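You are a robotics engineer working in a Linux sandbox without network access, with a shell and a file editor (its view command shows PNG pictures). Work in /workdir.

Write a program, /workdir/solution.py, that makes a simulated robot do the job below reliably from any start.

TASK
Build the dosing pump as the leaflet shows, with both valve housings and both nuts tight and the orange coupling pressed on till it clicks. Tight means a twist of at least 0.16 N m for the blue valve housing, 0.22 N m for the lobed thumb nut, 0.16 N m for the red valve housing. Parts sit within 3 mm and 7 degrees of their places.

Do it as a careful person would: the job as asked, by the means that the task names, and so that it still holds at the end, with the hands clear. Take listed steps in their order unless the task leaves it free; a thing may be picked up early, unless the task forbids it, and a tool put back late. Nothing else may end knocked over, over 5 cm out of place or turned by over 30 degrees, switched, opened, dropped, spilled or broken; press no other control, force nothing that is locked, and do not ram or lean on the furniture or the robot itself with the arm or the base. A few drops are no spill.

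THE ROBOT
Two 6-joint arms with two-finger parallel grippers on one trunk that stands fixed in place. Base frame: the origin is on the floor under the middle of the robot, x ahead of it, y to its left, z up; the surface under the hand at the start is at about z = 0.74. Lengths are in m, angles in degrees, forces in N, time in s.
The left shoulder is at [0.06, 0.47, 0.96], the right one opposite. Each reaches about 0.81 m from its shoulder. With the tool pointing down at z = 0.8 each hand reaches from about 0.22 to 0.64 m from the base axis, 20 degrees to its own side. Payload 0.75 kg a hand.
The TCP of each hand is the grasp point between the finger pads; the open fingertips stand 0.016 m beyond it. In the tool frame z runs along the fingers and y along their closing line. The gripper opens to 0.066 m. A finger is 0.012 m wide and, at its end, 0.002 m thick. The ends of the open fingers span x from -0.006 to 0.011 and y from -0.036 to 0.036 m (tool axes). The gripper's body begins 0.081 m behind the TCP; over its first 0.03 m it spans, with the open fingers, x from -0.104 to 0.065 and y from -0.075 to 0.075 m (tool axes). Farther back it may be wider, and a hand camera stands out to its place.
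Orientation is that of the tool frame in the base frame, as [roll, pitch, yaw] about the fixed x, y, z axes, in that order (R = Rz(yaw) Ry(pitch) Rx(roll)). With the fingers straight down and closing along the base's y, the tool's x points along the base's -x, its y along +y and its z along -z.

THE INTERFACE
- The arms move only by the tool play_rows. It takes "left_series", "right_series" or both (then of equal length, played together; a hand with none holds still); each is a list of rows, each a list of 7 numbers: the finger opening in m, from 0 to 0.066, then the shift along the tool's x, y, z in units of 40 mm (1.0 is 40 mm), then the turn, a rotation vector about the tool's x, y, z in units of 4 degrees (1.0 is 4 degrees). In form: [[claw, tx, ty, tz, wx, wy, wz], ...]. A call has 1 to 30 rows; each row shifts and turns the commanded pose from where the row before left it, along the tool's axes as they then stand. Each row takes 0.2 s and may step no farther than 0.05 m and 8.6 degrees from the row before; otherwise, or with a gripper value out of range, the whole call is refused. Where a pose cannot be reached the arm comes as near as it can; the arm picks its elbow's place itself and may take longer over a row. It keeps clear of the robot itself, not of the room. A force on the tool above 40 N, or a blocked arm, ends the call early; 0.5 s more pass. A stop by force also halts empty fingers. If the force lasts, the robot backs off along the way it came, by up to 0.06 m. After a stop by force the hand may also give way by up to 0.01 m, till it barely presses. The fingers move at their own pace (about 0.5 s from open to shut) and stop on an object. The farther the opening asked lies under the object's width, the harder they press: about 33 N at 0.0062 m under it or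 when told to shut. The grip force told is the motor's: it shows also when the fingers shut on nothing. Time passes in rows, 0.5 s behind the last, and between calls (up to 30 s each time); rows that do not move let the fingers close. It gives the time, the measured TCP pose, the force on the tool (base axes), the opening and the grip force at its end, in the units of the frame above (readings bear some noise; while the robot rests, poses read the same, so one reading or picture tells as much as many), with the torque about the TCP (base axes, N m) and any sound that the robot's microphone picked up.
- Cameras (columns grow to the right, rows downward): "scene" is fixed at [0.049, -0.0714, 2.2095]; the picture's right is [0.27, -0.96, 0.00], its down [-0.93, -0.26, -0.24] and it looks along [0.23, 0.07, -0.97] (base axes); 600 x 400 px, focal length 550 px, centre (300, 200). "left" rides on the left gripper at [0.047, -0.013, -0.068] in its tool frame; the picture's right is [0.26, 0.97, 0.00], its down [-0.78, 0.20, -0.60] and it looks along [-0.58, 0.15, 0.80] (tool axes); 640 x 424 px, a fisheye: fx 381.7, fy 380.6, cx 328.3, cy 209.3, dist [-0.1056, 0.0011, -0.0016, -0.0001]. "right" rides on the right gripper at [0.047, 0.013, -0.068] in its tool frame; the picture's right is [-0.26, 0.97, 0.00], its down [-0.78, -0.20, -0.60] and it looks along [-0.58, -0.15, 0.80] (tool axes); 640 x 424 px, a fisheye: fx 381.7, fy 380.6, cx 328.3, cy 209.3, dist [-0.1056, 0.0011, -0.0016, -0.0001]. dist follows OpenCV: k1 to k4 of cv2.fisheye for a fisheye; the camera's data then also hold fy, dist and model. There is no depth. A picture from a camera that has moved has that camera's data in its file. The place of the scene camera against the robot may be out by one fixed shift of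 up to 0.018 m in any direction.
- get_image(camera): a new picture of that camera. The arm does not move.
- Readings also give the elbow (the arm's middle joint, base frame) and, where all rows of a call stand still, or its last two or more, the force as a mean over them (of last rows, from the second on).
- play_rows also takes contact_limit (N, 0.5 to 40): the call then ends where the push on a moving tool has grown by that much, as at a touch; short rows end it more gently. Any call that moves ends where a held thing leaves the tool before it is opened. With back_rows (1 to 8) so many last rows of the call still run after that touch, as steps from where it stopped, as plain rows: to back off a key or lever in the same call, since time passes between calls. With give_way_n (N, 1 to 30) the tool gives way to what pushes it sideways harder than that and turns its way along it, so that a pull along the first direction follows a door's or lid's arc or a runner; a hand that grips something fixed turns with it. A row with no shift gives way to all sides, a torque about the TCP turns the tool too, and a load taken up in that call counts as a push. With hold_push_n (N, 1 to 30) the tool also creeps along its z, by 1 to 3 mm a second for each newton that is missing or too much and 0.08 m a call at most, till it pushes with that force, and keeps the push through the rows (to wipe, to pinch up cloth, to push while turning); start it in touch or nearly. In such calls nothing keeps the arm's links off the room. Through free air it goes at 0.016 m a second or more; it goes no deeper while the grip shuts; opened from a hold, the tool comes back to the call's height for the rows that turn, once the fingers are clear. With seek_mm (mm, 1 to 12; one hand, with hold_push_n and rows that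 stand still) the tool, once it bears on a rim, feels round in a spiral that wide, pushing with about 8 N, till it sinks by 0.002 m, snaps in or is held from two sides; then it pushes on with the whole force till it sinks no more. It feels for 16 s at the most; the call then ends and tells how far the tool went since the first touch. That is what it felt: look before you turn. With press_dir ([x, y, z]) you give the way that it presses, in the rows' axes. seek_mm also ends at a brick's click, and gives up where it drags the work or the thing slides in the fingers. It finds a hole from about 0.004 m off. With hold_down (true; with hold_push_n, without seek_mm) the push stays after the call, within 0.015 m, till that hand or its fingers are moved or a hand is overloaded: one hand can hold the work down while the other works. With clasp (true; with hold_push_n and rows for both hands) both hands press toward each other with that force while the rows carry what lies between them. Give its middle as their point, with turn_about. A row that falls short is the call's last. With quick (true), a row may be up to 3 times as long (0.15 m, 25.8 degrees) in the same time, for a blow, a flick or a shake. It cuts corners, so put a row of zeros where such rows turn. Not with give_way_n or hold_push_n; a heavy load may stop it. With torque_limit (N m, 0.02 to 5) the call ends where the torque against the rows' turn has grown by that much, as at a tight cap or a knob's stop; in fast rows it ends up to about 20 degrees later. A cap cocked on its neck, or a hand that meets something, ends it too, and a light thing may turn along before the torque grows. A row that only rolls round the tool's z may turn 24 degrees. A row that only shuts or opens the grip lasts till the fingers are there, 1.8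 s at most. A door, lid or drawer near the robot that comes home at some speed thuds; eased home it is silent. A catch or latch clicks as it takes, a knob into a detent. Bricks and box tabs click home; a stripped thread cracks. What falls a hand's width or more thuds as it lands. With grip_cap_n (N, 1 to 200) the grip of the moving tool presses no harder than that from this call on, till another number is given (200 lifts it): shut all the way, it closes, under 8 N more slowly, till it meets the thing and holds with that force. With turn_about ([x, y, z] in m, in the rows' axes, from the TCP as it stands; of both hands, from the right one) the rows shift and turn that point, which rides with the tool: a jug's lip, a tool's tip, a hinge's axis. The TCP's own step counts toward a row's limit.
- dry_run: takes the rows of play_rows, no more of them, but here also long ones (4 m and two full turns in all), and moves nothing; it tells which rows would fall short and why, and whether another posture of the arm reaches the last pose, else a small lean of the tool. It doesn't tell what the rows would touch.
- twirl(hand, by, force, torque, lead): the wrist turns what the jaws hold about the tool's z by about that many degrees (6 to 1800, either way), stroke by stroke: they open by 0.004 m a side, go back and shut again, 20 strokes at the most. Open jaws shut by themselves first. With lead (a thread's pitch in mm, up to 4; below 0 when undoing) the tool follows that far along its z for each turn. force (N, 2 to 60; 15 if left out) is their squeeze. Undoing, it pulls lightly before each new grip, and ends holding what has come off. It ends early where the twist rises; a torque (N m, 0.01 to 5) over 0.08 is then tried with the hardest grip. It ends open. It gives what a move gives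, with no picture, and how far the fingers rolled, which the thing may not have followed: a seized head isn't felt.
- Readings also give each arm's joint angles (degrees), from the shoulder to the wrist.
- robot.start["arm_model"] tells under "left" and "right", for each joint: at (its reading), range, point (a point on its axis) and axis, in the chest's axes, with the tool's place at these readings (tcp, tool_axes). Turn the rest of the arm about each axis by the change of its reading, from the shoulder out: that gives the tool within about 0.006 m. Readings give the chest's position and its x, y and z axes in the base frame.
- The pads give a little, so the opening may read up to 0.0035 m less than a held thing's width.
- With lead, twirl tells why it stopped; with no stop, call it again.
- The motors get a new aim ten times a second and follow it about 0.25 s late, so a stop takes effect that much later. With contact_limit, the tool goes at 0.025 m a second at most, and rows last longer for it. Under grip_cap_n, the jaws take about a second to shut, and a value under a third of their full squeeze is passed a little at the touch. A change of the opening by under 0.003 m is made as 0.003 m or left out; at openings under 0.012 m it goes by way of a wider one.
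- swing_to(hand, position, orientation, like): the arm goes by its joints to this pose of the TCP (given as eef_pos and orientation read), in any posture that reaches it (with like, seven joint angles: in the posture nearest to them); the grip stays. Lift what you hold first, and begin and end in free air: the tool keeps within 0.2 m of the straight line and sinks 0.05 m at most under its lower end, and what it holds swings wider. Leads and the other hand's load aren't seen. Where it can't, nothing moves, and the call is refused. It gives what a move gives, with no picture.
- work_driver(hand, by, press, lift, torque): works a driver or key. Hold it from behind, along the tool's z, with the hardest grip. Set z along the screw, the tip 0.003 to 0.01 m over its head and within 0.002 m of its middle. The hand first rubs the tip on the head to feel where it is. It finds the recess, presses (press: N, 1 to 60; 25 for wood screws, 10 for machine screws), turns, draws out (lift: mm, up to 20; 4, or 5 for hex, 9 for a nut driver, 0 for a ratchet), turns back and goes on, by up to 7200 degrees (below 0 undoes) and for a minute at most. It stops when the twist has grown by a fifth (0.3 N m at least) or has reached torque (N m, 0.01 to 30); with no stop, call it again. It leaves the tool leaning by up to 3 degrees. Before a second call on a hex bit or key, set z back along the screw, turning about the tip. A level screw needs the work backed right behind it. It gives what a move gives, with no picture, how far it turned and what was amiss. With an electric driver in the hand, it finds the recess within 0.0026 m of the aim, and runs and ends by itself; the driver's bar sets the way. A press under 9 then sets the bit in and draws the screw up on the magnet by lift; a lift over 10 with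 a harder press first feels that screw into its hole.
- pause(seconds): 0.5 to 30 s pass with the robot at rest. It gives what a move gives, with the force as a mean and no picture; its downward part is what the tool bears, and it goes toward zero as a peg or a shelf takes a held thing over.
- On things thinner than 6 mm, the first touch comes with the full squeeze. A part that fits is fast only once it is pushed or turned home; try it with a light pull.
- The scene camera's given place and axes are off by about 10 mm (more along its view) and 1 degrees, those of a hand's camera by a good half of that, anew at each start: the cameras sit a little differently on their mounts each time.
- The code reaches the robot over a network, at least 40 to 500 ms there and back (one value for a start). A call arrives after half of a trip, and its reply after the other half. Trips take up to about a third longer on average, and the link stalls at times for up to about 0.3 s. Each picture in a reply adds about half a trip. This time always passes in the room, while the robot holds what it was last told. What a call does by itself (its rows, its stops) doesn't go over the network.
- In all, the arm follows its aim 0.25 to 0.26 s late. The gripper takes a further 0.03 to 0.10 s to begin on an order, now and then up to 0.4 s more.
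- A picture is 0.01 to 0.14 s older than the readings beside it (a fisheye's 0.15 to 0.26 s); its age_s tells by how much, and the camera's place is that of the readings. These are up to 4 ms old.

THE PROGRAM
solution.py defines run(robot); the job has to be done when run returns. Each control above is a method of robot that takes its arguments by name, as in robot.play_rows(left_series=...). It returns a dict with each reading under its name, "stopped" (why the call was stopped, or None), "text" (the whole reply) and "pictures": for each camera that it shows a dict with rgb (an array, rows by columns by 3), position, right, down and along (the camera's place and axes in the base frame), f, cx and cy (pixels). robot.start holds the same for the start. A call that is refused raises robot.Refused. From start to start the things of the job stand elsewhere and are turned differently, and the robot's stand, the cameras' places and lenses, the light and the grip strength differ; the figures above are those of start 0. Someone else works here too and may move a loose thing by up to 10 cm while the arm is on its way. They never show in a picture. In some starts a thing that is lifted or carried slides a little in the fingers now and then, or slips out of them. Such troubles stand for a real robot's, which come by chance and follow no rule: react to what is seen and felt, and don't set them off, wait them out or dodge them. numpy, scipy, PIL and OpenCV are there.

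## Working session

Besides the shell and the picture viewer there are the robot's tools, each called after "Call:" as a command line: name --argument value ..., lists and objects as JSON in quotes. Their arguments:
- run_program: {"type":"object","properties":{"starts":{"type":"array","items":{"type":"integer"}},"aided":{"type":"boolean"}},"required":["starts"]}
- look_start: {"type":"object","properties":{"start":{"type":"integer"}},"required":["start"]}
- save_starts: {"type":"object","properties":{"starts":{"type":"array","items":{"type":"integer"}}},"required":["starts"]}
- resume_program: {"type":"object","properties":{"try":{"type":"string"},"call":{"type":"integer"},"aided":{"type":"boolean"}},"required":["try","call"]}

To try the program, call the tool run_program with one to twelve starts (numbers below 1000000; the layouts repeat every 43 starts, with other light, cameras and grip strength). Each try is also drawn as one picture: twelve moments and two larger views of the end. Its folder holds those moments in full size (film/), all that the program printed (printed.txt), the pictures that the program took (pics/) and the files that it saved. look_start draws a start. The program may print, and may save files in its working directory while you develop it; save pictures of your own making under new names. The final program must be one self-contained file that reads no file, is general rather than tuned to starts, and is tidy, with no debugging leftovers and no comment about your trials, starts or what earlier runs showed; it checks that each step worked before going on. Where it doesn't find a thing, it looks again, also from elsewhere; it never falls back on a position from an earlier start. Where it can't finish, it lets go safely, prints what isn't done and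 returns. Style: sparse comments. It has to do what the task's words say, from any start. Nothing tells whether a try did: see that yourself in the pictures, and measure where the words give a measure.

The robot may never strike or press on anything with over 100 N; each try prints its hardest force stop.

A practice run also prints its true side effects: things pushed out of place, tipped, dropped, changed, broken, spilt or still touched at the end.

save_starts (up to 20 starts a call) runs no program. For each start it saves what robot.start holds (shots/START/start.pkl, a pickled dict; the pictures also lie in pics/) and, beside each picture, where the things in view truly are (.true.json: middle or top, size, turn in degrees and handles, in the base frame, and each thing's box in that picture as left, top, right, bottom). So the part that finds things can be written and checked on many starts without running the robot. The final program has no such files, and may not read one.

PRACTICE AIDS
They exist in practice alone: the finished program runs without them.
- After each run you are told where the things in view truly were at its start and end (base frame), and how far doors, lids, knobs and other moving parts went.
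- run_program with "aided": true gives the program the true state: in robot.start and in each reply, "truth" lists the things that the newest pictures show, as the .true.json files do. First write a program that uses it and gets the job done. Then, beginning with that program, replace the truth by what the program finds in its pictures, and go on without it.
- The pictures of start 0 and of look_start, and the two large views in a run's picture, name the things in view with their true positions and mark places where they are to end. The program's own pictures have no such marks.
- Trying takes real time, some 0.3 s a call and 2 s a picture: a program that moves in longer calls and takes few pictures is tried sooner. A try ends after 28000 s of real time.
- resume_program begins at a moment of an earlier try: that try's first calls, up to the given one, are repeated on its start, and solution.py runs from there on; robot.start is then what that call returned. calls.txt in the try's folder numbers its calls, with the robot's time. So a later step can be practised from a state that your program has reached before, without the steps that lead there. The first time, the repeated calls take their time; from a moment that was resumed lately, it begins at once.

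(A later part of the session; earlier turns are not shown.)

```bash
cd /workdir; sed -n 285,632p src/h_job.py
```

```text
    def gauge(self, view, body):
        """How far above its place a fitted thing shows, and how well its edges agree there."""
        if body.kind == 'ball':
            probes = Body('ball', body.pose), Body('bore', body.pose)
            ball, bore = (fit([view], b, spread(0.5, 0.05), (), (4, 2.5))[0].support(b.pose) for b in probes)
            note('  gauge ball %.2f bore %.2f' % (ball, bore))
            return 0, ball * (bore < min(0.76, ball + 0.22))
        found = []
        for rise in (0, 2, -2, 4, 6, 8, 11, 14, 17, 20):
            probe = Body(body.kind, shifted(body.pose, rise * UP))
            doubt = np.array([0.5, 0.5, 1.5, 0.002, 0.002, 0.1])
            sight = fit([view], probe, doubt, self.around(body), (6, 4, 2.5))[0]
            found.append((sight.support(probe.pose) - 0.004 * rise, probe.pose))
        support, pose = max(found, key=lambda f: f[0])
        note('  gauge', body.kind, 'support %.2f' % support, gap(body.pose, pose)[:3].round(1), 'z %.1f' % (pose[2, 3] - self.base.pose[2, 3]), 'own %.2f' % Patch(view, body).own)
        return pose[2, 3] - body.pose[2, 3], support


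class Job(Bench):
    def __init__(self, robot):
        super().__init__(robot)
        self.todo = {kind: list(step[0]) for kind, step in STEPS.items()}

    # Taking and carrying

    def get_round(self, body, move, opening):
        """Brings the open fingers round a thing on the bench."""
        arm = move.arm
        for tries_left in (2, 1, 0):
            self.go(arm, shifted(plain(body) @ move.grip, hover(body.kind, body.pose) * UP), opening)
            view, was = self.look(arm), body.pose
            support, score = self.confirm(view, body, 7 if body.kind == 'piston' else 12), Patch(view, body).score
            settled = length(gap(was, body.pose)[:2]) < 6
            note('  look', body.kind, 'support %.2f' % support, 'patch %.2f' % score, gap(was, body.pose)[:2].round(1), 'tilt %.0f' % (arm.tilt / DEG), (arm.joints / DEG).round())
            if support < np.interp(score, (0, 0.2, 0.6), (0.5, 0.36, 0.25)) or not (settled or tries_left):
                snap('gone', view, self.bodies)
                self.lose(body)
                raise Trouble(f'the {NAMES[body.kind]} is no longer there')
            if settled:
                break
        goal = plain(body) @ move.grip
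        body.tried.append((arm, goal[:3, :3]))
        arm.approach(goal, move.pad)
        if length(gap(arm.pose, goal)[:3]) > 5:
            raise Trouble(f'the fingers did not get round the {NAMES[body.kind]}')

    def pick(self, body, move):
        arm = move.arm
        self.get_round(body, move, opening_for(body.kind, body.pose))
        arm.grip(0, grip_cap_n=GRIPS[body.kind][2])
        view = self.look(arm)
        was = body.pose  #D
        self.confirm(view, body, 3)
        arm.traced = Traced(view, body, self.around(body))
        arm.hold(body, view.tool)
        arm.first_grasp = arm.grasp
        note('  shut %.1f' % arm.opening, arm.reply[arm.name + '_gripper_force'], gap(was, body.pose)[:2].round(1), apply(arm.grasp, [0, 0, GRIPS[body.kind][1]]).round(1))
        snap('shut', view, self.bodies)
        arm.rise(25)
        self.check_hold(arm)

    def check_hold(self, arm):
        """Finds how the held thing sits in the fingers now."""
        view, body = self.look(arm), arm.held
        if not grips(arm, body):
            snap('lost', view, self.bodies)
            raise Trouble(f'the {NAMES[body.kind]} is not in the fingers')
        hinge = frame(apply(view.tool, pad(body.kind)), rot_z(arm.azimuth) @ rot([np.arcsin(view.tool[2, 1]), 0, 0]))
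        most = body.shape.height - GRIPS[body.kind][1] + 4
        arm.seen, body.pose = track(view, Body(body.kind, body.pose, arm.traced), self.around(body), hinge, most)
        d = gap(arm.grasp, inv(view.tool) @ body.pose)  #D
        note('  hold %.1f' % arm.opening, 'n', len(arm.traced.P), 'support %.2f' % arm.seen, d[:3].round(1), (d[3:] / DEG).round(1), 'est lean %.1f foot' % (lean(body.pose) / DEG), body.pose[:3, 3].round(1))
        if length(d[:3]) > 1.5 or arm.seen < 0.5: snap('slid', view, self.bodies)  #D
        arm.hold(body, view.tool)
        return view

    def let_go(self, arm, body):
        arm.held = None
        arm.relax()
        arm.grip(max(GRIPS[body.kind][0], arm.opening * (arm.asked == 0)) + 9)

    def goal(self, arm, site):
        """The thing's pose at the site that suits the hand's grip on it, and how far short of it the fingers get."""
        for short in (0, 1.5, 3, 4.5, 6):
            cost, spin = site.best(arm, shifted(inv(arm.grasp), short * site.pose[2, :3]))
            if cost < np.inf:
                return site.pose @ frame(R=rot_z(spin)), short
        raise Trouble(f'the {NAMES[arm.held.kind]} sits badly in the fingers')

    def set_down(self, arm, site):
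        """Stands the held thing on the bench; the third place that stops it short is taken as it is."""
        body, (goal, _), last = arm.held, self.goal(arm, site), len(self.taken) > 1
        self.go(arm, shifted(goal, 25 * UP) @ inv(arm.grasp))
        view, there = self.check_hold(arm), Body(body.kind, goal)
        P = np.vstack([at_height(ring(r) + there.middle[:2], TABLE) for r in np.arange(6, body.shape.radius + 14, 4)])
        bare = view.pick(view.colour['mat'], view.project(P[view.shows(P, self.bodies)]))
        note('  bare %.2f of %d' % (bare.mean() if len(bare) else -1, len(bare)))
        if last or (~bare).sum() < 0.2 * len(bare) + 8:
            arm.approach(shifted(goal, UP) @ inv(arm.grasp), arm.grasp[:3, 3], 2.5)
            arm.press(1, rows=3)
        note('  touch', where(self, arm, goal))
        off = gap(goal, arm.pose @ arm.grasp)[:3]
        if off[2] > 6 and not last:
            snap('taken', view, self.bodies)
            self.taken.append(there)
            arm.rise(25)
            raise Trouble(f'the place for the {NAMES[body.kind]} is not free')
        body.pose = shifted(goal, off * [1, 1, 0])
        self.let_go(arm, body)
        arm.rise(hover(body.kind, body.pose))
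        if off[2] > 6:
            self.lose(body)
            raise Trouble(f'the {NAMES[body.kind]} does not stand')

    def shed(self, arm):
        """Lets the held thing go just above an open place, where it is to be looked for."""
        body, room = arm.held, Room(self.ground, self.around(arm.held) + self.taken)
        spots, points = list(islice(free_spots(room, body, body.middle, [arm.side]), 8)), laden(arm, OPEN)
        for tilt, p in product(sorted(TILTS, key=lambda tilt: abs(tilt - arm.tilt)), spots):
            T = frame(R=pointing(heading(p - arm.shoulder[:2]), tilt))
            T[:3, 3] = np.r_[p - Body(body.kind, T @ arm.grasp).middle[:2], TABLE + 3 - apply(T, points)[:, 2].min()]
            if pose_cost(arm, T, room, points, 25) < 12:
                self.go(arm, shifted(T, 25 * UP))
                arm.approach(T, arm.grasp[:3, 3], 2.5)
                body.pose = arm.pose @ arm.grasp
                self.let_go(arm, body)
                arm.rise(hover(body.kind, body.pose))
                return self.strays.append(body)
        raise Trouble(f'no room to put the {NAMES[body.kind]} down')

    def put_back(self, arm):
        body = arm.held
        room = Room(self.ground, self.around(body) + self.taken)
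        for site in sum(open_sites(room, body, body.middle, [arm.side]), []):
            if site.best(arm, shifted(inv(arm.grasp), 4 * site.pose[2, :3]))[0] < 30:
                return self.set_down(arm, site)
        self.shed(arm)

    def snatch(self, body):
        """Takes a thing that no proper grip reaches as it comes, to an open place; tells whether there was a way."""
        move = rough_grip(self.arms, body, self.room())
        if move:
            note('SNATCH', body.kind, move.arm.name, 'cost %.1f' % move.cost, 'at', body.middle.round())
            self.get_round(body, move, move.opening)
            move.arm.grip(0, grip_cap_n=GRIPS[body.kind][2])
            move.arm.held, move.arm.grasp = body, inv(move.arm.pose) @ body.pose
            move.arm.rise(25)
            self.shed(move.arm)
            self.find_strays()
        return move is not None

    def grip_on(self, arms, handles, *without):
        """The grip that suits these places of a handle, once loose things are out of the hand's way."""
        for _ in range(4):
            sites = [self.start(handle, self.room(*without)) for handle in handles]
            if not any(self.unblock(site, without, lambda site: site.ease(arms)) for site in sites):
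                break
        move = Move(arms, sites[0], sites[-1])
        if move.cost == np.inf:
            raise Trouble('no grip to drag with')
        return move

    def haul(self, arm, handle, shift):
        """Drags the handle that the fingers stand round, and lets go; tells how far it went."""
        arm.grip(0, grip_cap_n=GRIPS[handle.kind][2])
        start = arm.pose
        if grips(arm, handle):
            arm.tow(shift)
        moved = gap(start, arm.pose)[:3] * [1, 1, 0]
        note('DRAG', handle.kind, shift.round(), arm.name, arm.opening, gap(start, arm.pose)[:3].round(1), arm.force)
        self.let_go(arm, handle)
        arm.rise(30)
        return moved

    def haulers(self, shift):
        """The arms that can drag the heavy base this way; their first joints are too weak to take it sideways."""
        site = self.start(Body('boss', self.spot(0, DECK)), self.room(*self.loose))
        return [arm for arm in self.arms
                if abs(cross(self.base.middle - arm.shoulder, unit(shift))[2]) < 330 and site.ease([arm]) < np.inf]

    def drag_base(self, shift):
        boss = Body('boss', self.spot(0, DECK))
        move = self.grip_on(self.haulers(shift), [boss])
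        arm = move.arm
        for _ in range(2):
            self.go(arm, shifted(self.spot(0, DECK) @ move.grip, 30 * UP), GRIPS['boss'][0] + 16)
            if self.find_base(arm, self.look(arm)):
                break
        arm.approach(self.spot(0, DECK) @ move.grip, move.pad)
        self.move_base(shifted(self.base.pose, self.haul(arm, boss, shift + 4 * UP)))
        self.find_base(arm, self.look(arm))

    def drag_yoke(self, yoke, shift):
        """Drags the yoke by the web between its hole and one of its ends, half the way if no grip suits the whole."""
        def ends(y, part):
            return [Body('web', shifted(yoke.pose @ frame((0, y, 0)), t * shift)) for t in (0, part)]

        def costs(way):
            rooms = self.room(yoke), self.room(*self.loose)
            return [Move(self.arms, *(self.start(web, room) for web in ends(*way))).cost - 16 * way[1] for room in rooms]

        webs = ends(*min(product((WEB_Y, -WEB_Y), (1, 0.5)), key=costs))
        move = self.grip_on(self.arms, webs, yoke)
        move.grip = inv(yoke.pose) @ webs[0].pose @ move.grip
        self.get_round(yoke, move, OPEN)
        yoke.pose, yoke.tried = shifted(yoke.pose, self.haul(move.arm, webs[0], webs[1].middle - webs[0].middle)), []

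    # Choosing what to take, and making room

    def foreseen(self, kind):
        """The parts on the base as they will be when the things of this kind have been fitted."""
        return [Body(k, self.spot(y, STEPS[k][1])) for k in KINDS[:KINDS.index(kind) + 1] for y in self.todo[k]]

    def site(self, kind, y, room):
        _, home, _, clear = STEPS[kind]
        return Site(kind, self.spot(y, home), room, clear - home)

    def start(self, body, room):
        return Site(body.kind, plain(body), room, shunned=body.tried)

    def ease(self, body, others):
        return self.start(body, Room(self.ground, others)).ease(self.arms)

    def ease_at(self, body, kind):
        """How hard the thing will be to get at during the step for this kind."""
        waiting = [b for b in self.loose if b is not body and KINDS.index(b.kind) >= KINDS.index(kind)]
        return self.ease(body, waiting + self.around(*self.loose) + self.foreseen(kind))

    def relay(self, body, move):
        note('RELAY', body.kind, move.arm.name, 'cost %.1f' % move.cost, 'at', body.middle.round(), 'to', move.site.pose[:3, 3].round(), 'lean %.0f' % (lean(move.site.pose) / DEG))
        self.pick(body, move)
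        self.set_down(move.arm, move.site)
        body.tried = []

    def stow(self, body, *shunned):
        """Moves a thing to an open place, neither before the base nor by the shunned; tells whether there was a way."""
        goal = self.site(body.kind, STEPS[body.kind][0][0], self.room(*self.loose, *self.fitted))
        kept_free = [Body('base', self.origin @ frame((-x, 0, 0))) for x in (0, 60, 120)]
        room = Room(self.ground, self.bodies + self.foreseen(body.kind) + kept_free + list(shunned))
        move = first_move(self.arms, body, self.start(body, self.room(body)), goal, room, False)
        if move:
            self.relay(body, move)
        return move is not None

    def unblock(self, site, without, measure=None, spared=()):
        """Moves the loose thing that is most in the hand's way at a site, or one that blocks that; tells whether it did."""
        def cost(*gone):
            there = site.among(self.room(*without, *gone))
            return measure(there) if measure else there.ease(self.arms)

        now, spared = cost(), (*without, *spared)
        if now < 13 or not (least := cost(*self.loose)) < now - 4:
            return False
        near = sorted((b for b in self.loose if b not in spared), key=lambda b: length(b.middle - site.pose[:3, 3]))[:6]
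        effects = {b: (cost(b), -cost(*(other for other in self.loose if other is not b))) for b in near}
        culprits = [b for b in sorted(near, key=effects.get) if effects[b][0] < now - 1 or -effects[b][1] > least + 1][:3]
        return (any(self.stow(b) for b in culprits)
                or any(self.unblock(self.start(b, self.room(b)), [b], spared=spared) for b in culprits))

    def drags(self, dragged, body):
        """Shifts of the base or the yoke to let the hand get at a thing, with their costs, ways and what is in those."""
        firm = Room(self.ground, [b for b in (self.base, body) if b is not dragged])
        for size, angle in product((20, 35, 50, 65), np.arange(90, 450 if dragged is body else 271, 22.5) * DEG):
            shift = size * rot_z(angle)[:, 0]
            way = [Body(dragged.kind, shifted(dragged.pose, t * shift)) for t in (0.5, 1)]
            if firm.meets(way) or (dragged is self.base and not self.haulers(shift)):
                continue
            if dragged is body:
                ease = max(self.ease(there, self.around(*self.loose)) for there in way)
                way += [Body('web', there.pose @ frame((0, y, 0))) for there in way for y in (WEB_Y, -WEB_Y)]
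            else:
                ease = self.ease(body, way[1:] + self.fitted)
            swept = Room(np.zeros_like(self.ground), way)
            blockers = [b for b in self.loose if b is not body and swept.meets([b])]
            yield ease + size / 20 + 3 * len(blockers), shift, way, blockers

    def make_way(self, body):
        """Moves a neighbour that keeps the hand from a thing, or else drags the bare base or the yoke aside."""
        if self.ease(body, self.around(*self.loose)) < np.inf:
            return self.unblock(self.start(body, self.room(body)), [body])
        for dragged in [self.base] * bool(self.todo['seal']) + [body] * (body.kind == 'yoke'):
            cost, shift, way, blockers = min(self.drags(dragged, body), key=front, default=(np.inf, None, None, None))
            if cost < np.inf and all(self.stow(b, *way) for b in blockers):
                if dragged is body:
                    self.drag_yoke(body, shift)
                else:
                    self.drag_base(shift)
                    self.stow(body)
                return True
        return False

    def clear_ahead(self, kind):
        """Moves the parts to open places that would be hard to get at once the pump has grown by this step."""
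        for body in list(self.loose):
            for _ in range(3):
                if self.ease_at(body, body.kind) < 13:
                    break
                now = self.ease(body, self.around(body))
                if any(self.ease_at(body, k) < now - 1 for k in KINDS[KINDS.index(kind):KINDS.index(body.kind) + 1]):
                    break
                if self.stow(body) or now < np.inf or not self.make_way(body):
                    break
        back = gap(self.base.pose, self.origin)[:3] * [1, 1, 0]
        if length(back) > 36 and self.todo['seal'] and self.haulers(back):
            self.drag_base(back - 25 * unit(back))

    def fetch(self, kind):
        """Picks up a thing of this kind, handing it across the bench if need be; tells the move and its place."""
        places = self.todo[kind]
        for _ in range(8):
            if not any(b.kind == kind for b in self.loose):
                self.loose.append(self.look_for(kind, self.base.middle, self.bodies))
            stock = [b for b in self.loose if b.kind == kind]
            starts, sites = [self.start(b, self.room(b)) for b in stock], [self.site(kind, y, self.room(*stock)) for y in places]
            cost = np.array([[min(Move(self.arms, start, site).cost, 25) for site in sites] for start in starts])
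            i, j = min(zip(*linear_sum_assignment(cost)), key=lambda pair: cost[pair])
            body = stock[i]
            if cost[i, j] > 14 and self.unblock(sites[j], [body]):
                continue
            move = first_move(self.arms, body, starts[i], sites[j], self.room(body))
            if move is None:
                if not (self.make_way(body) or self.unblock(sites[j], [body], lambda site: site.scarcity(self.arms))
                        or self.snatch(body)):
                    self.strays.append(body)
                    break
            elif move.site is sites[j]:
                note('MOVE', kind, move.arm.name, 'cost %.1f' % move.cost, 'at', body.middle.round(), 'to', move.site.pose[:3, 3].round())
                self.pick(body, move)
                return move, places[j]
            else:
                self.relay(body, move)
        raise Trouble(f'no way to bring the {NAMES[kind]} to its place')

    # Fitting

    def insert(self, arm, place, short):
        """Lowers the held thing into its place on the base, and starts its thread if it has one."""
        kind = arm.held.kind
        _, home, entry, clear = STEPS[kind]

        def aim(z, aside=(0, 0)):
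            T = self.base.pose @ place
            return shifted(T, rot_z(heading(arm.shoulder - T[:3, 3])) @ np.r_[aside, z - home])

        top = clear + 16
        self.go(arm, aim(top) @ inv(arm.grasp))
        for aside in ASIDES[:7 if kind in SCREWED else 1 if kind == 'cage' else 5] * (entry >= home):
            view, before = self.check_hold(arm), self.base.pose
```

```bash
cd /workdir; cat src/g_plan.py; cat dev/t_89.py; cat dev/ed.py; cat dev/build.sh
```

```text
# ---------------------------------------------------------------- planning

SCREWED = ('blue', 'red', 'nut')
TILTS = np.arange(7) * 7.2 * DEG
AZIMUTHS = np.arange(-180, 180, 12) * DEG
SEAL_WALL, TIP = 19.9, np.array([4.5, 0, 16])
# kind: width where it is gripped, height of the pads above its foot, squeeze in N
GRIPS = {'seat': (24.4, 13.5, 25), 'ball': (16, 9, 12), 'cage': (24.2, 15, 16), 'blue': (41.5, 33, 25),
         'red': (41.5, 33, 25), 'seal': (5.3, 4, 15), 'barrel': (43, 58, 18), 'piston': (11.7, 102, 30),
         'gland': (23.6, 25, 25), 'yoke': (42.4, 5, 30), 'spacer': (20.2, 5.5, 40), 'nut': (33.6, 18, 40),
         'sleeve': (22, 12, 30), 'coupling': (22, 11, 33), 'boss': (33.4, 8.5, 33), 'web': (53, 5, 30)}


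def plain(body):
    """The thing's pose, less the turn of a nut's lobes."""
    if body.kind != 'nut' or is_lying(body.pose):
        return body.pose
    return frame(body.pose[:3, 3], rot_y(np.pi * (body.pose[2, 2] < 0)))


def pad(kind, pitch=0.0):
    """The middle of the grip in the tool's axes; for what is screwed it lies on the wrist's axis."""
    if kind == 'seal':
        return np.array([7.0 * (pitch >= 0), 0, 14])
    if abs(pitch) > 45 * DEG and kind in SCREWED:
        return np.array([4.0, 0, 10])
    return np.array([0.5 if kind in SCREWED else 4.0 if pitch >= 0 else 1.5, 0, 12])


def gripping(kind, pitch, aside=0.0):
    """The tool's pose in a thing's own axes, with the fingers pitched against its axis."""
    axes, middle = pointing(np.pi / 2 * (kind == 'yoke'), pitch), pad(kind, pitch)
    below, height = (middle - PAD_CORNERS) @ axes[2], GRIPS[kind][1]
    if kind == 'piston' and abs(pitch) > 55 * DEG:
        height = 65
    elif abs(pitch) > 90 * DEG:
        height = min(height, SHAPES[kind].height - 2 + below.min())
    height = max(height, (9.5 if kind == 'seat' else 2) + below.max())
    return frame(np.array([0, aside, height]) - axes @ middle, axes)


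def grasp_pose(body, azimuth, tilt):
    return frame(body.pose[:3, 3], rot_z(azimuth)) @ gripping(body.kind, tilt)


def grips_of(kind):
    """The pitches and offsets with which a thing may be gripped."""
    pitches = np.r_[np.arange(-25, 25) * 7.2, 46.8, 54] * DEG
    return list(product(pitches, (SEAL_WALL, -SEAL_WALL) if kind == 'seal' else (0,)))


def hover(kind, pose):
    """How far above the grasp the fingertips are well clear of the thing."""
    shape, height = SHAPES[kind], max(GRIPS[kind][1], 6)
    return 26 + (shape.radius if is_lying(pose) else shape.height - height if pose[2, 2] > 0 else height)


def opening_for(kind, pose):
    """The fingers have to pass the gland's flange unless it stands upright."""
    width = 2 * SHAPES[kind].radius if kind == 'gland' and lean(pose) > 0.5 else GRIPS[kind][0]
    return min(width + (14 if kind == 'seal' else 20), OPEN)


def pose_cost(arm, T, room, points, rise):
    """How awkward it is to come down onto T from so far above."""
    if T[2, 2] > -0.35 or abs(T[2, 1]) > 0.45:
        return np.inf
    low = arm.solve(T)
    high = None if low is None else arm.solve(shifted(T, rise * UP))
    if high is None or apply(T, points)[:, 2].min() < TABLE + 1.5:
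        return np.inf
    kept = room.clearance(T, points)
    if kept < 3 or fouls_stand(arm, low):
        return np.inf
    both = np.array([low, high]) / DEG
    tight = (np.maximum(45 - both[:, 2].min(), 0) / 12) ** 2 + (np.maximum(28 - both[:, 4].min(), 0) / 9) ** 2
    tight += (np.maximum(both[:, 4].max() - 108, 0) / 9) ** 2 + (np.maximum(abs(both[0, 5]) - 130, 0) / 25) ** 2
    tight += 6 * np.maximum(both[0, 1] - 67.5, 0)
    return 22 / kept + tight + (abs(both[:, 3]).max() / 55) ** 2 + abs(both[0, 5]) / 250


class Site:
    """A pose in which a thing is taken or set down; lift is how far above it the way is clear of all."""

    def __init__(self, kind, pose, room, lift=None, shunned=()):
        self.kind, self.pose, self.room, self.shunned, self.on_base = kind, pose, room, shunned, lift is not None
        self.rise = lift + 22 if self.on_base else hover(kind, pose)
        self.points = hand_points(GRIPS[kind][0] + 8 if self.on_base else opening_for(kind, pose))
        self.tables = {}

    def among(self, room):
        site = copy(self)
        site.room, site.tables = room, {}
        return site

    def best(self, arm, grip):
        """The cost and the best way round, for a tool that lies at grip in the thing's axes."""
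        spins = (0, np.pi) if self.kind in ('yoke', 'web') else AZIMUTHS
        tools = [self.pose @ frame(R=rot_z(spin)) @ grip for spin in spins]
        costs = np.array([pose_cost(arm, T, self.room, self.points, self.rise) for T in tools])
        for other, axes in self.shunned:
            costs += [3 * (other is arm and length(rotvec(T[:3, :3] @ axes.T)) < 0.6) for T in tools]
        if self.on_base and self.kind in SCREWED:
            ahead = np.array([np.roll(costs, k) for k in range(12)])
            costs = ahead[:5].max(0) + 0.25 * (np.maximum.accumulate(ahead) > 12).sum(0)
        T = tools[costs.argmin()]
        slant = ((np.pi - lean(T)) / (40 * DEG)) ** 2 + (T[2, 1] / 0.3) ** 2 + (max(T[2, 0], 0) / 0.4) ** 2
        return costs.min() + slant, spins[costs.argmin()]

    def table(self, arm):
        """The cost and the best way round for each grip."""
        if arm not in self.tables:
            self.tables[arm] = np.array([self.best(arm, gripping(self.kind, *grip)) for grip in grips_of(self.kind)])
        return self.tables[arm]

    def ease(self, arms):
        """The cost of the best grip, or of the first that is good enough."""
        least = np.inf
        for grip, arm in product(sorted(grips_of(self.kind), key=lambda grip: abs(grip[0] - 0.2)), arms):
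            least = min(least, self.best(arm, gripping(self.kind, *grip))[0])
            if least < 9:
                break
        return least

    def scarcity(self, arms):
        """A cost that is the higher, the fewer grips will do."""
        return 60 / (sum((self.table(arm)[:, 0] < 20).sum() for arm in arms) + 0.5)


class Move:
    """The best arm and grip to bring a thing from one site to another."""

    def __init__(self, arms, start, site):
        costs = np.array([start.table(arm)[:, 0] + (1.5 if site.on_base else 1) * site.table(arm)[:, 0] for arm in arms])
        a, k = np.unravel_index(costs.argmin(), costs.shape)
        self.cost, self.arm, self.site = costs[a, k], arms[a], site
        pitch, aside = grips_of(site.kind)[k]
        self.grip = frame(R=rot_z(start.table(self.arm)[k, 1])) @ gripping(site.kind, pitch, aside)
        self.pad = pad(site.kind, pitch)


def rough_grip(arms, body, room):
    """The best way to get the fingers round a thing at all, though it may turn in them or hang on their very tips."""
    options, tilts = [], np.arange(-6, 19) * 3.6 * DEG
    top = body.middle + max(body.shape.height / 2 - 4, 0) * UP * (not is_lying(body.pose))
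    for opening, by_tips in ((OPEN, False), (48, False), (36, False), (opening_for(body.kind, body.pose), True)):
        points = hand_points(opening)
        for arm, azimuth, tilt, roll in product(arms, AZIMUTHS, tilts[::1 if by_tips else 2], (0, 0.3, -0.3)):
            axes, middle = pointing(azimuth, tilt) @ rot([roll, 0, 0]), TIP if by_tips else pad(body.kind, tilt)
            T = frame((top if by_tips else body.middle) - axes @ middle, axes)
            rise = max(TABLE + 2 - apply(T, points)[:, 2].min(), 0)
            T, skew = shifted(T, rise * UP), np.sin(2 * np.arccos(axes[:, 1] @ body.pose[:3, 2]))
            cost = pose_cost(arm, T, room, points, hover(body.kind, body.pose)) + 6 * skew ** 2 + rise + 5 * abs(roll)
            cost += 12 * by_tips + 3 * sum(a is arm and length(rotvec(axes @ tried.T)) < 0.6 for a, tried in body.tried)
            if cost < np.inf and rise < 6:
                options.append(SimpleNamespace(cost=cost, arm=arm, grip=inv(plain(body)) @ T, pad=middle, opening=opening))
    return min(options, key=lambda move: move.cost, default=None)


def free_spots(room, body, toward, sides):
    """Open places on the bench that suit the arms on these sides and the way on toward a point."""
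    space = cv2.distanceTransform(np.uint8(room.maps[0] == TABLE), cv2.DIST_L2, 5) * CELL - body.shape.radius
    P = np.mgrid[230:640:8, -420:421:8].reshape(2, -1).T.astype(float)
    P = P[space[cell(P)] > 16]
    cost = 60 / np.minimum(space[cell(P)], 60) + length(P - toward[:2]) / 400
    for side in sides:
        cost += (np.maximum(length(P - [60, np.copysign(470, side)]) - 470, 0) / 70) ** 2
    spots = []
    for p in P[np.argsort(cost)]:
        if all(length(p - other) > 60 for other in spots):
            spots.append(p)
            yield p


def open_sites(room, body, toward, sides):
    """Groups of sites on the bench: the best to stand the thing at, some to lay it at, and more to stand it at."""
    spots = list(islice(free_spots(room, body, toward, sides), 17))
    yaws = np.arange(0, 180, 45 if body.kind == 'yoke' else 180) * DEG
    best, more = ([Site(body.kind, standing(p, yaw), room) for p in group for yaw in yaws] for group in (spots[:5], spots[5:]))
    laid = [Site(body.kind, lying(body.kind, p, yaw * DEG), room) for p in spots[:3] for yaw in range(0, 360, 45)]
    return best, laid * bool(lean(body.pose) > 0.5), more


def first_move(arms, body, start, goal, room, direct=True):
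    """The first of the moves that bring a thing to the goal, by way of open places in the room if need be."""
    best = Move(arms, start, goal)
    if direct and best.cost < 14:
        return best
    options, onward = [best] * direct, {goal: 0}
    for sites in open_sites(room, body, goal.pose[:3, 3], (body.middle[1], goal.pose[1, 3])):
        for site in sites + sites:
            onward[site] = min(Move(arms, site, to).cost * (1 if to is goal else 0.5) + cost + 5
                               for to, cost in onward.items() if to is not site)
        for site in sites:
            options.append(Move(arms, start, site))
            options[-1].cost = options[-1].cost / 2 + min(onward[site], np.inf if direct else 60)
        if min((move.cost for move in options), default=np.inf) < (27 if lean(body.pose) > 0.5 else np.inf):
            break
    return min((move for move in options if move.cost < np.inf), key=lambda move: move.cost, default=None)


def turnable(arm, body, tilt, room, azimuths):
    """The elbow's bend at each azimuth of the hand on a thing, or 0 where the hand cannot work."""
    points, bends = hand_points(GRIPS[body.kind][0] + 9), []
    for T in (grasp_pose(body, azimuth, tilt) for azimuth in azimuths):
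        q = arm.solve(T)
        bends.append(q[2] if pose_cost(arm, T, room, points, 20) < 12 and q[1] < 63 * DEG and q[2] > 32 * DEG else 0)
    return np.array(bends)


def first_stroke(arm, body, room):
    """How far the hand can turn the thing on from the grip it has."""
    free = turnable(arm, body, arm.tilt, room, arm.azimuth - np.arange(5, 200, 5) * DEG) > 0
    return max(np.cumprod(free).sum(), 8) * 5 * DEG


def strokes(arms, body, room):
    """The arms, tilts, first azimuths and angles with which the thing can be turned in one grip, best first."""
    found = []
    for arm in arms:
        around = heading(body.middle - arm.shoulder) + np.arange(120, -121, -5) * DEG
        for tilt in TILTS:
            bends = turnable(arm, body, tilt, room, around)
            runs, count = ndimage.label(bends)
            for run in (np.flatnonzero(runs == k + 1) for k in range(count)):
                steps, stretched = run[-1] + 1 - run, np.maximum(50 * DEG - bends[run], 0)
                worth = np.minimum(steps, 30 + steps / 4) / (1 + (tilt / (22 * DEG)) ** 2) / (1 + (stretched / (8 * DEG)) ** 2)
                first = around[run[worth.argmax()]]
                found.append((worth.max(), arm, tilt, first, first - around[run[-1]]))
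    return [f[1:] for f in sorted(found, key=front, reverse=True) if f[4] > 15 * DEG]


def press_pose(body, azimuth, tilt):
    """The shut fingertips on the thing's top."""
    axes = pointing(azimuth, tilt)
    return frame(apply(body.pose, body.shape.height * UP) - axes @ TIP, axes)


def best_press(arms, body, room):
    points = hand_points(0)
    cost, arm, way = min(((pose_cost(arm, press_pose(body, *way), room, points, 20) + (way[1] / (8 * DEG)) ** 2, arm, way)
                          for arm in arms for way in product(AZIMUTHS, TILTS[:5])), key=lambda c: c[0])
    if cost == np.inf:
        raise Trouble(f'no way to press on the {NAMES[body.kind]}')
    return arm, way


from fake import *
import json,glob,os
D='/workdir/runs/069_start1089'
def load():
    arms=[]
    for st in pickle.load(open(D+'/arms.pkl','rb')):
        a=Arm.__new__(Arm); a.__dict__.update(st); arms.append(a)
    pics=[p for p in sorted(glob.glob(D+'/pics/*t.png'))][1:]
    meta=pickle.load(open(D+'/views.pkl','rb')); assert len(pics)==len(meta),(len(pics),len(meta))
    done=os.path.exists(D+'/cal.pkl')
    if done:
        errors,found,ground=pickle.load(open(D+'/cal.pkl','rb'))
        for a,e in zip(arms,errors): a.error,a.calibrated=e,True
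    views=[]
    for p,(name,q,op) in zip(pics,meta):
        pic=json.load(open(p[:-4]+'.json')); pic['rgb']=cv2.imread(p)[...,::-1].copy(); arm=arms[name=='right']; arm.joints,arm.opening=q,op; views.append(View(arm,pic))
    if not done:
        found=calibrate(arms,views[4:]); ground=clutter(bare_mat(views[4:]),found); found=[(b.kind,b.pose) for b in found]
        pickle.dump(([a.error for a in arms],found,ground),open(D+'/cal.pkl','wb'))
    job=Job.__new__(Job); job.arms=arms; job.ground=ground; job.loose=[Body(*b) for b in found if b[0] in('sleeve','coupling')]
    job.missed=[];job.strays=[];job.taken=[];job.doubted=[];job.unsure=False
    job.base=Body('base',standing([476,-51],0)); job.origin=job.base.pose; job.todo={k:list(s[0]) for k,s in STEPS.items()}; job.fitted=[]
    for k in KINDS[:-2]:
        job.fitted+=[Body(k,job.spot(y,RESTS.get(k,STEPS[k][1]))) for y in job.todo[k][::-1]]; job.todo[k]=[]
    return job,views,found
if __name__=='__main__':
    job,views,found=load()
    print([(k,p[:3,3].round(),round(heading(p[:,0])/DEG)) for k,p in found]); print([a.error.round(3) for a in job.arms])
    nut=job.fitted[-1]; print(nut.middle)
    for a in job.arms: a.error=np.zeros(18)
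    for z in (146.3,139.3):
        nut.pose=job.spot(ROD_Y,z)
        print(z,[(a.name,round(t/DEG),round(s/DEG),round(n/DEG)) for a,t,s,n in strokes(job.arms,nut,job.room(nut))[:6]])
    pts=hand_points(42.6); rod=job.spot(0,0)[:2,3]
    for tilt in (0,14.4,21.6,28.8,36):
        for drop in (-7,0,5,10):
            row=[]
            for az in range(-10,101,10):
                P=apply(shifted(grasp_pose(nut,az*DEG,tilt*DEG),-drop*UP),pts); r=length(P[:,:2]-rod); h=P[:,2]-TABLE
                row.append(min(np.hypot(np.maximum(r-4.2,0),np.maximum(h-173,0)).min(),np.hypot(np.maximum(r-5.8,0),np.maximum(h-161.5,0)).min()))
            print(tilt,drop,np.round(row))
def sub(path,a,b,n=1):
    path='/workdir/src/'+{'a':'a_geometry','b':'b_shapes','c':'c_vision','d':'d_arm','e':'e_find','f':'f_room','g':'g_plan','h':'h_job'}[path]+'.py'
    s=open(path).read(); assert s.count(a)>=1,(path,a); assert n!=1 or s.count(a)==1,('many',a); open(path,'w').write(s.replace(a,b))
def between(path,a,b,new):
    path='/workdir/src/'+{'a':'a_geometry','b':'b_shapes','c':'c_vision','d':'d_arm','e':'e_find','f':'f_room','g':'g_plan','h':'h_job'}[path]+'.py'
    s=open(path).read(); i=s.index(a); j=s.index(b,i+1) if b else len(s); open(path,'w').write(s[:i]+new+s[j:])
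#!/bin/bash
# usage: build.sh [extra files...]
cd /workdir; cat src/*.py "$@" > /tmp/built.py && python3 -m py_compile /tmp/built.py && cp /tmp/built.py solution.py && cat src/*.py > dev/sol.py
```

```bash
cd /workdir; cat src/d_arm.py
```

```text
# ---------------------------------------------------------------- arms

UPPER_ARM, FOREARM, HAND = np.array([59.55, 0, 300.0]), 300.0, 200.0
JOINT_LOW = np.array([-170, -95, 20, -150, 12, -168]) * DEG
JOINT_HIGH = np.array([170, 69.9, 165, 150, 122, 168]) * DEG
FRICTION = np.array([0.12, 1.0, 0.4, 0.1, 0.2, 0.15]) * DEG
STIR = np.array([0.05, 0.1, 0.13, 0.2, 0.15, 0.2]) * DEG
# How far the camera's mount, the joints' zeros and the arm's foot may be off.
ARM_DOUBT = np.r_[spread(7, 0.5), np.array([0.6, 0.6, 0.6, 1.5, 1.5, 3]) * DEG, spread(5, 0.5)]
OPEN, SHOULDER = 66.0, np.eye(6)[1]
# How far the shoulder gives way for each mm that the arm reaches out.
SAG = 0.003 * DEG * SHOULDER
# The joints' stiffness in N mm per radian, and that of the whole arm against an upward push in N per mm.
JOINT_SPRING, STIFFNESS = np.array([140, 200, 300, 100, 160, 100]) * 1e3, 0.7


class Arm:
    def __init__(self, robot, name):
        self.robot, self.name = robot, name
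        self.side = 1 if name == 'left' else -1
        start = robot.start
        self.shoulder = (np.array(start['arm_model'][name]['point'][1]) + start['chest position']) * 1000
        self.error, self.calibrated, self.mount = np.zeros(18), False, None
        self.lag = np.zeros(6)
        self.asked, self.held, self.grasp, self.first_grasp, self.traced, self.seen = OPEN, None, None, None, None, 0.0
        self.note(start)

    def note(self, reply):
        self.reply = reply
        axes = Rotation.from_euler('xyz', reply[self.name + '_orientation'], degrees=True).as_matrix()
        self.read = frame(np.array(reply[self.name + '_eef_pos']) * 1000, axes)
        signs = np.array([-self.side, 1, 1, -self.side, 1, -self.side])
        self.joints = np.array(reply[self.name + '_joint angles'])[[0, 1, 3, 4, 5, 6]] * signs * DEG
        fine = self.motor_joints(self.read)
        if fine is not None and abs(fine - self.joints).max() < 0.3 * DEG:
            self.joints = fine
        self.opening = reply[self.name + '_grip_width'] * 1000
        self.force, self.moment = np.array(reply[self.name + '_wrist_force']), np.array(reply[self.name + '_moment'])
        return reply

    @property
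    def pose(self):
        return self.true_pose(self.read, self.joints)

    @property
    def azimuth(self):
        return wrap(heading(self.pose[:, 1]) - np.pi / 2)

    @property
    def tilt(self):
        along = rot_z(-self.azimuth) @ self.pose[:3, 2]
        return np.arctan2(along[0], -along[2])

    # Kinematics: motor_ is what the readings say, true_ has the calibration applied.

    def chain(self, q):
        turret = rot_z(q[0])
        forearm = turret @ rot_y(q[1] + q[2])
        rolled = forearm @ rot_z(q[3])
        tool = rolled @ rot_y(q[4]) @ rot_z(q[5])
        elbow = self.shoulder + turret @ rot_y(q[1]) @ UPPER_ARM
        wrist = elbow + FOREARM * forearm[:, 2]
        points = np.array([self.shoulder, self.shoulder, elbow, wrist, wrist, wrist])
        axes = np.array([UP, turret[:, 1], turret[:, 1], forearm[:, 2], rolled[:, 1], tool[:, 2]])
        return frame(wrist + HAND * tool[:, 2], tool), points, axes

    def motor_pose(self, q):
        return self.chain(q)[0]

    def motor_joints(self, T):
        w = T[:3, 3] - HAND * T[:3, 2] - self.shoulder
        upper, kink = length(UPPER_ARM), np.arctan2(UPPER_ARM[0], UPPER_ARM[2])
        c = (w @ w - upper ** 2 - FOREARM ** 2) / (2 * upper * FOREARM)
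        if abs(c) > 1:
            return None
        bend = np.arccos(c)
        lift = np.arctan2(length(w[:2]), w[2]) - np.arctan2(FOREARM * np.sin(bend), upper + FOREARM * c)
        M = (rot_z(heading(w)) @ rot_y(lift + bend)).T @ T[:3, :3]
        return np.array([heading(w), lift - kink, bend + kink, heading(M[:, 2]), lean(M), np.arctan2(M[2, 1], -M[2, 0])])

    def jacobian(self, q, point):
        _, points, axes = self.chain(q)
        return np.hstack([cross(axes, point - points), axes]).T

    def foot(self):
        return nudged(frame(self.shoulder), self.error[12:]) @ frame(-self.shoulder)

    def camera(self):
        return nudged(self.mount, self.error[:6])

    def true_at(self, q):
        return self.foot() @ self.motor_pose(q + self.error[6:12])

    def true_pose(self, read, q):
        return self.true_at(q) @ inv(self.motor_pose(q)) @ read

    def camera_slopes(self, view):
        """How the camera of this view moves with each of the errors."""
        error, slopes = self.error, []
        for step in np.eye(18) * 1e-4:
            self.error = error + step
            slopes.append(gap(view.pose, self.true_pose(view.read, view.joints) @ self.camera()) / 1e-4)
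        self.error = error
        return np.array(slopes).T

    def solve(self, T):
        """The joint readings at which the tool truly is at T, or None."""
        q = self.motor_joints(inv(self.foot()) @ T)
        if q is None:
            return None
        q = q - self.error[6:12]
        return q if (q > JOINT_LOW).all() and (q < JOINT_HIGH).all() else None

    # Motion. A joint moves only once its command leads it by its friction; lag is that lead.

    def reach(self, q):
        return length((self.motor_pose(q)[:3, 3] - self.shoulder)[:2])

    def band(self, q):
        return FRICTION * np.r_[1, np.clip(0.25 + self.reach(q) / 620, 0.6, 1.25), 1, 1, 1, 1]

    def series(self, poses):
        steps = [inv(A) @ B for A, B in zip(poses, poses[1:])]
        return {self.name + '_series': [
            [self.asked / 1000, *(s[:3, 3] / 40).tolist(), *(rotvec(s[:3, :3]) / DEG / 4).tolist()] for s in steps]}

    def rows(self, poses, **options):
        for i in range(0, len(poses) - 1, 30):
            try:
                self.note(self.robot.play_rows(**self.series(poses[i:i + 31]), **options))
            except self.robot.Refused as refusal:
                raise Trouble(f'a move was refused ({refusal})') from None
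            if self.reply['stopped'] or 'out of reach' in self.reply['text']:
                return False
        return True

    def allows(self, path):
        """Whether the robot would follow these joint readings without meeting itself."""
        path = np.array([self.joints, *path])
        along = np.r_[0, np.cumsum(abs(np.diff(path, axis=0)).max(1) + 1e-6)]
        poses = [self.motor_pose(np.array([np.interp(s, along, q) for q in path.T])) for s in np.linspace(0, along[-1], 31)]
        try:
            return 'fall short' not in self.robot.dry_run(**self.series(poses))['text']
        except self.robot.Refused:
            return False

    def command(self, aims, speed=40.0, rest=0, **options):
        """Takes the command through these joint angles, speed mm a row at the most."""
        last = self.joints + self.lag
        poses = [self.motor_pose(last)]
        for aim in aims:
            count = 1
            while True:
                part = [self.motor_pose(q) for q in np.linspace(last, aim, count + 1)]
                steps = np.array([gap(A, B) for A, B in zip(part, part[1:])])
                excess = max(length(steps[:, :3]).max() / speed, length(steps[:, 3:]).max() / (8.4 * DEG))
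                if excess <= 1:
                    break
                count = int(count * excess) + 1
            poses += part[1:]
            last = aim
        done = self.rows(poses + poses[-1:] * rest, **options)
        self.lag = (last - self.joints) * done
        return done

    def settle_lag(self, before):
        """A joint that has moved since then is led by just its friction."""
        moved, band = self.joints - before, self.band(self.joints)
        stirred = abs(moved) > STIR * np.where(moved * self.lag < 0, 4, 1)
        self.lag = np.where(stirred, np.sign(moved) * band, np.clip(self.lag, -1.3 * band, 1.3 * band))

    def drive(self, path, free=True, **options):
        """Runs through these joint readings."""
        aims, lag, last = [], self.lag, self.joints
        for q in path:
            lag = np.where(abs(q - last) > 0.1 * DEG, np.sign(q - last) * self.band(q), lag)
            aims.append(q + lag - SAG * (self.reach(q) - self.reach(self.joints)))
            last = q
        done = self.command(aims, **options)
        if done and free:
            self.lag = lag
        return done

    def step(self, miss, point, sink):
        """One small move: down by sink with the whole arm, and by miss mostly with the wrist."""
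        care = np.r_[1, 1, 0.5, np.ones(3) * 0.5 / DEG]
        effort = np.array([0.7, 4, 3, 0.2, 0.2, 0.1]) / DEG / (1 + abs(sink))
        A = self.jacobian(self.joints, point) * care[:, None]
        fall = np.linalg.solve(A.T @ A + np.eye(6) * (0.03 / DEG) ** 2, A[2] * care[2] * -sink)
        move = fall + np.linalg.solve(A.T @ A + np.diag(effort ** 2), A.T @ (miss * care))
        if move[1] * fall[1] < 0:
            move[1] = 0
        way = np.sign(np.r_[move[0], fall[1], move[2:]])
        slack = np.maximum(0.7 * self.band(self.joints) - way * self.lag, 0)
        slack *= np.r_[0.5, 1, 0.7, 0.5, 0.5, 0.5] * np.minimum(abs(move) / (0.1 * DEG) + SHOULDER, 1)
        before = self.joints
        done = self.command([self.joints + self.lag + move + way * slack], speed=12)
        self.settle_lag(before)
        return done

    def approach(self, goal, point, within=1.2):
        """Comes down onto the goal in shrinking steps, minding most the point given in the tool's axes."""
        lowest, pushed, waited = np.inf, 0.0, 0
        self.trace = []  #D
        for _ in range(30):
            here = self.pose
            miss = np.r_[apply(goal, point) - apply(here, point), gap(here, goal)[3:]]
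            aside, above = length(miss[:2]), -miss[2]
            self.trace.append(np.r_[miss[:3], miss[3:] / DEG].round(1))  #D
            if above < -4:
                self.rise(6 - above)
                lowest = np.inf
                continue
            astray = aside > within * (1 + waited / 4) or length(miss[3:]) > 2 * DEG
            if above < 0.7 and not astray:
                break
            if above < lowest - 0.5:
                lowest, pushed = above, 0.0
            if pushed > (7 if self.held else 16) or (self.held and self.force[2] > 13) or aside > 40 or waited > 5:
                break
            sink = min(0.55 * above + 0.5, 30)
            if astray:
                sink = max(min(sink, 0.7 * above - 0.5 * aside), 0.05)
                waited += sink < 1
            pushed += sink
            if not self.step(0.7 * miss * [1, 1, 0, 1, 1, 1], apply(here, point), sink):
                break
        note('  approach', len(self.trace), self.trace[-1], self.force)

    def rise(self, height):
        top = shifted(self.pose, height * UP)
        for _ in range(10):
            miss = gap(self.pose, top)
            if miss[2] < 4 or not self.step(0.6 * miss * [1, 1, 0, 1, 1, 1], self.pose[:3, 3], -min(miss[2], 35)):
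                return

    def swing(self, centre, angle, first=None, **options):
        """Turns the tool on about the upright through centre as far as it reaches, on the circle of a first pose if given."""
        here = self.pose if first is None else swung(first, centre, heading(self.pose[:, 1]) - heading(first[:, 1]))
        angles = np.linspace(0, angle, int(abs(angle) / (8 * DEG)) + 2)[1:]
        path = list(takewhile(lambda q: q is not None, (self.solve(swung(here, centre, a)) for a in angles)))
        return bool(path) and self.drive(path, free=self.asked > 0, **options)

    def tow(self, shift):
        """Drags what the fingers hold along the bench, then takes the pull off."""
        goal = shifted(self.pose, shift)
        for _ in range(20):
            miss = gap(self.pose, goal)
            aim = self.solve(nudged(self.pose, miss * min(0.6, 8 / length(miss[:3]))))
            if length(miss[:2]) < 4 or aim is None or not self.command([aim + self.lag], speed=6):
                break
        self.command([self.joints])

    def down(self):
        """Straight down in the axes of the commanded pose."""
        return self.motor_pose(self.joints + self.lag)[:3, :3].T @ -UP

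    def press(self, force, rows=3, **options):
        """Lets the robot push straight down by feel, or pull up with a force below zero."""
        before, way = self.joints, (np.sign(force) * self.down()).tolist()
        self.rows([np.eye(4)] * (rows + 1), hold_push_n=abs(force), press_dir=way, **options)
        self.settle_lag(before)
        if 'now the measured one' in self.reply['text']:
            self.lag = np.zeros(6)

    def bear(self, force, point, speed=12):
        """Pushes hard and straight down with a point of the tool: each joint is led as far as its load asks."""
        missing = (self.force - force * UP) * [0.6, 0.6, 1]
        lead = self.jacobian(self.joints, apply(self.read, point))[:3].T @ missing / JOINT_SPRING
        return self.command([self.joints + self.lag + lead], speed=speed, rest=3)

    def relax(self):
        """Takes the push off bit by bit, so that the hand neither drops nor jumps when it lets go."""
        ease, level = 0.5 * self.band(self.joints) * SHOULDER, self.pose[2, 3]
        for _ in range(5):
            excess = np.clip((self.force[2] - 3) / STIFFNESS, 0, 7)
            aim, lag = self.motor_joints(shifted(self.motor_pose(self.joints + self.lag), excess * UP)), self.lag
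            if aim is None:
                return
            self.command([aim - ease])
            self.lag, ease = lag - ease, 0
            if self.force[2] < 6 or self.pose[2, 3] > level + 0.6:
                return

    def grip(self, opening, rows=1, **options):
        self.asked = float(np.clip(opening, 0, OPEN))
        before = self.joints
        self.rows([np.eye(4)] * (rows + 1), **options)
        self.lag = self.lag + before - self.joints

    def hold(self, body, tool):
        """Notes how the thing sits in the tool; the fingers centre what they grip from outside."""
        self.held, self.grasp = body, inv(tool) @ body.pose
        if body.kind != 'seal':
            aside, most = apply(self.grasp, GRIPS[body.kind][1] * UP)[1], 1.5 if body.kind == 'nut' else 0.5
            self.grasp[1, 3] += np.clip(aside, -most, most) - aside

    def look(self):
        time.sleep(0.35)
        picture = self.robot.get_image(camera=self.name)['pictures'][self.name]
        if self.mount is None:
            self.mount = inv(self.read) @ camera_frame(picture)
        view = View(self, picture)
        if self.held:
            self.held.pose = view.tool @ self.grasp
        return view

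    def home(self):
        return np.array([self.side * 15, -18, 112, 0, 86, 0]) * DEG

    def survey_poses(self, variant=0):
        """Views over this arm's half of the bench, with the wrist turned many ways."""
        dx, dy, turn = ((0, 0, 0), (-45, 40, 35), (25, -45, -30))[variant % 3]
        for x, y, z, azimuth, tilt, roll in (
                (240, 400, 975, 15, -14, 0), (250, 520, 975, 20, -12, 0), (430, 520, 975, -35, 0, 15),
                (500, 330, 975, 10, 12, -15), (450, 170, 975, -25, 15, 12), (390, 60, 965, -60, 5, -10),
                (270, 90, 975, 5, -12, 0), (300, 190, 975, -100, -5, 15), (330, 330, 975, -70, -15, -15),
                (400, 230, 965, 55, -5, 10)):
            axes = pointing(self.side * (azimuth + turn) * DEG, tilt * DEG) @ rot([self.side * roll * DEG, 0, 0])
            T = frame((x + dx, self.side * (y + dy), z), axes)
            if self.solve(T) is not None:
                yield T
```

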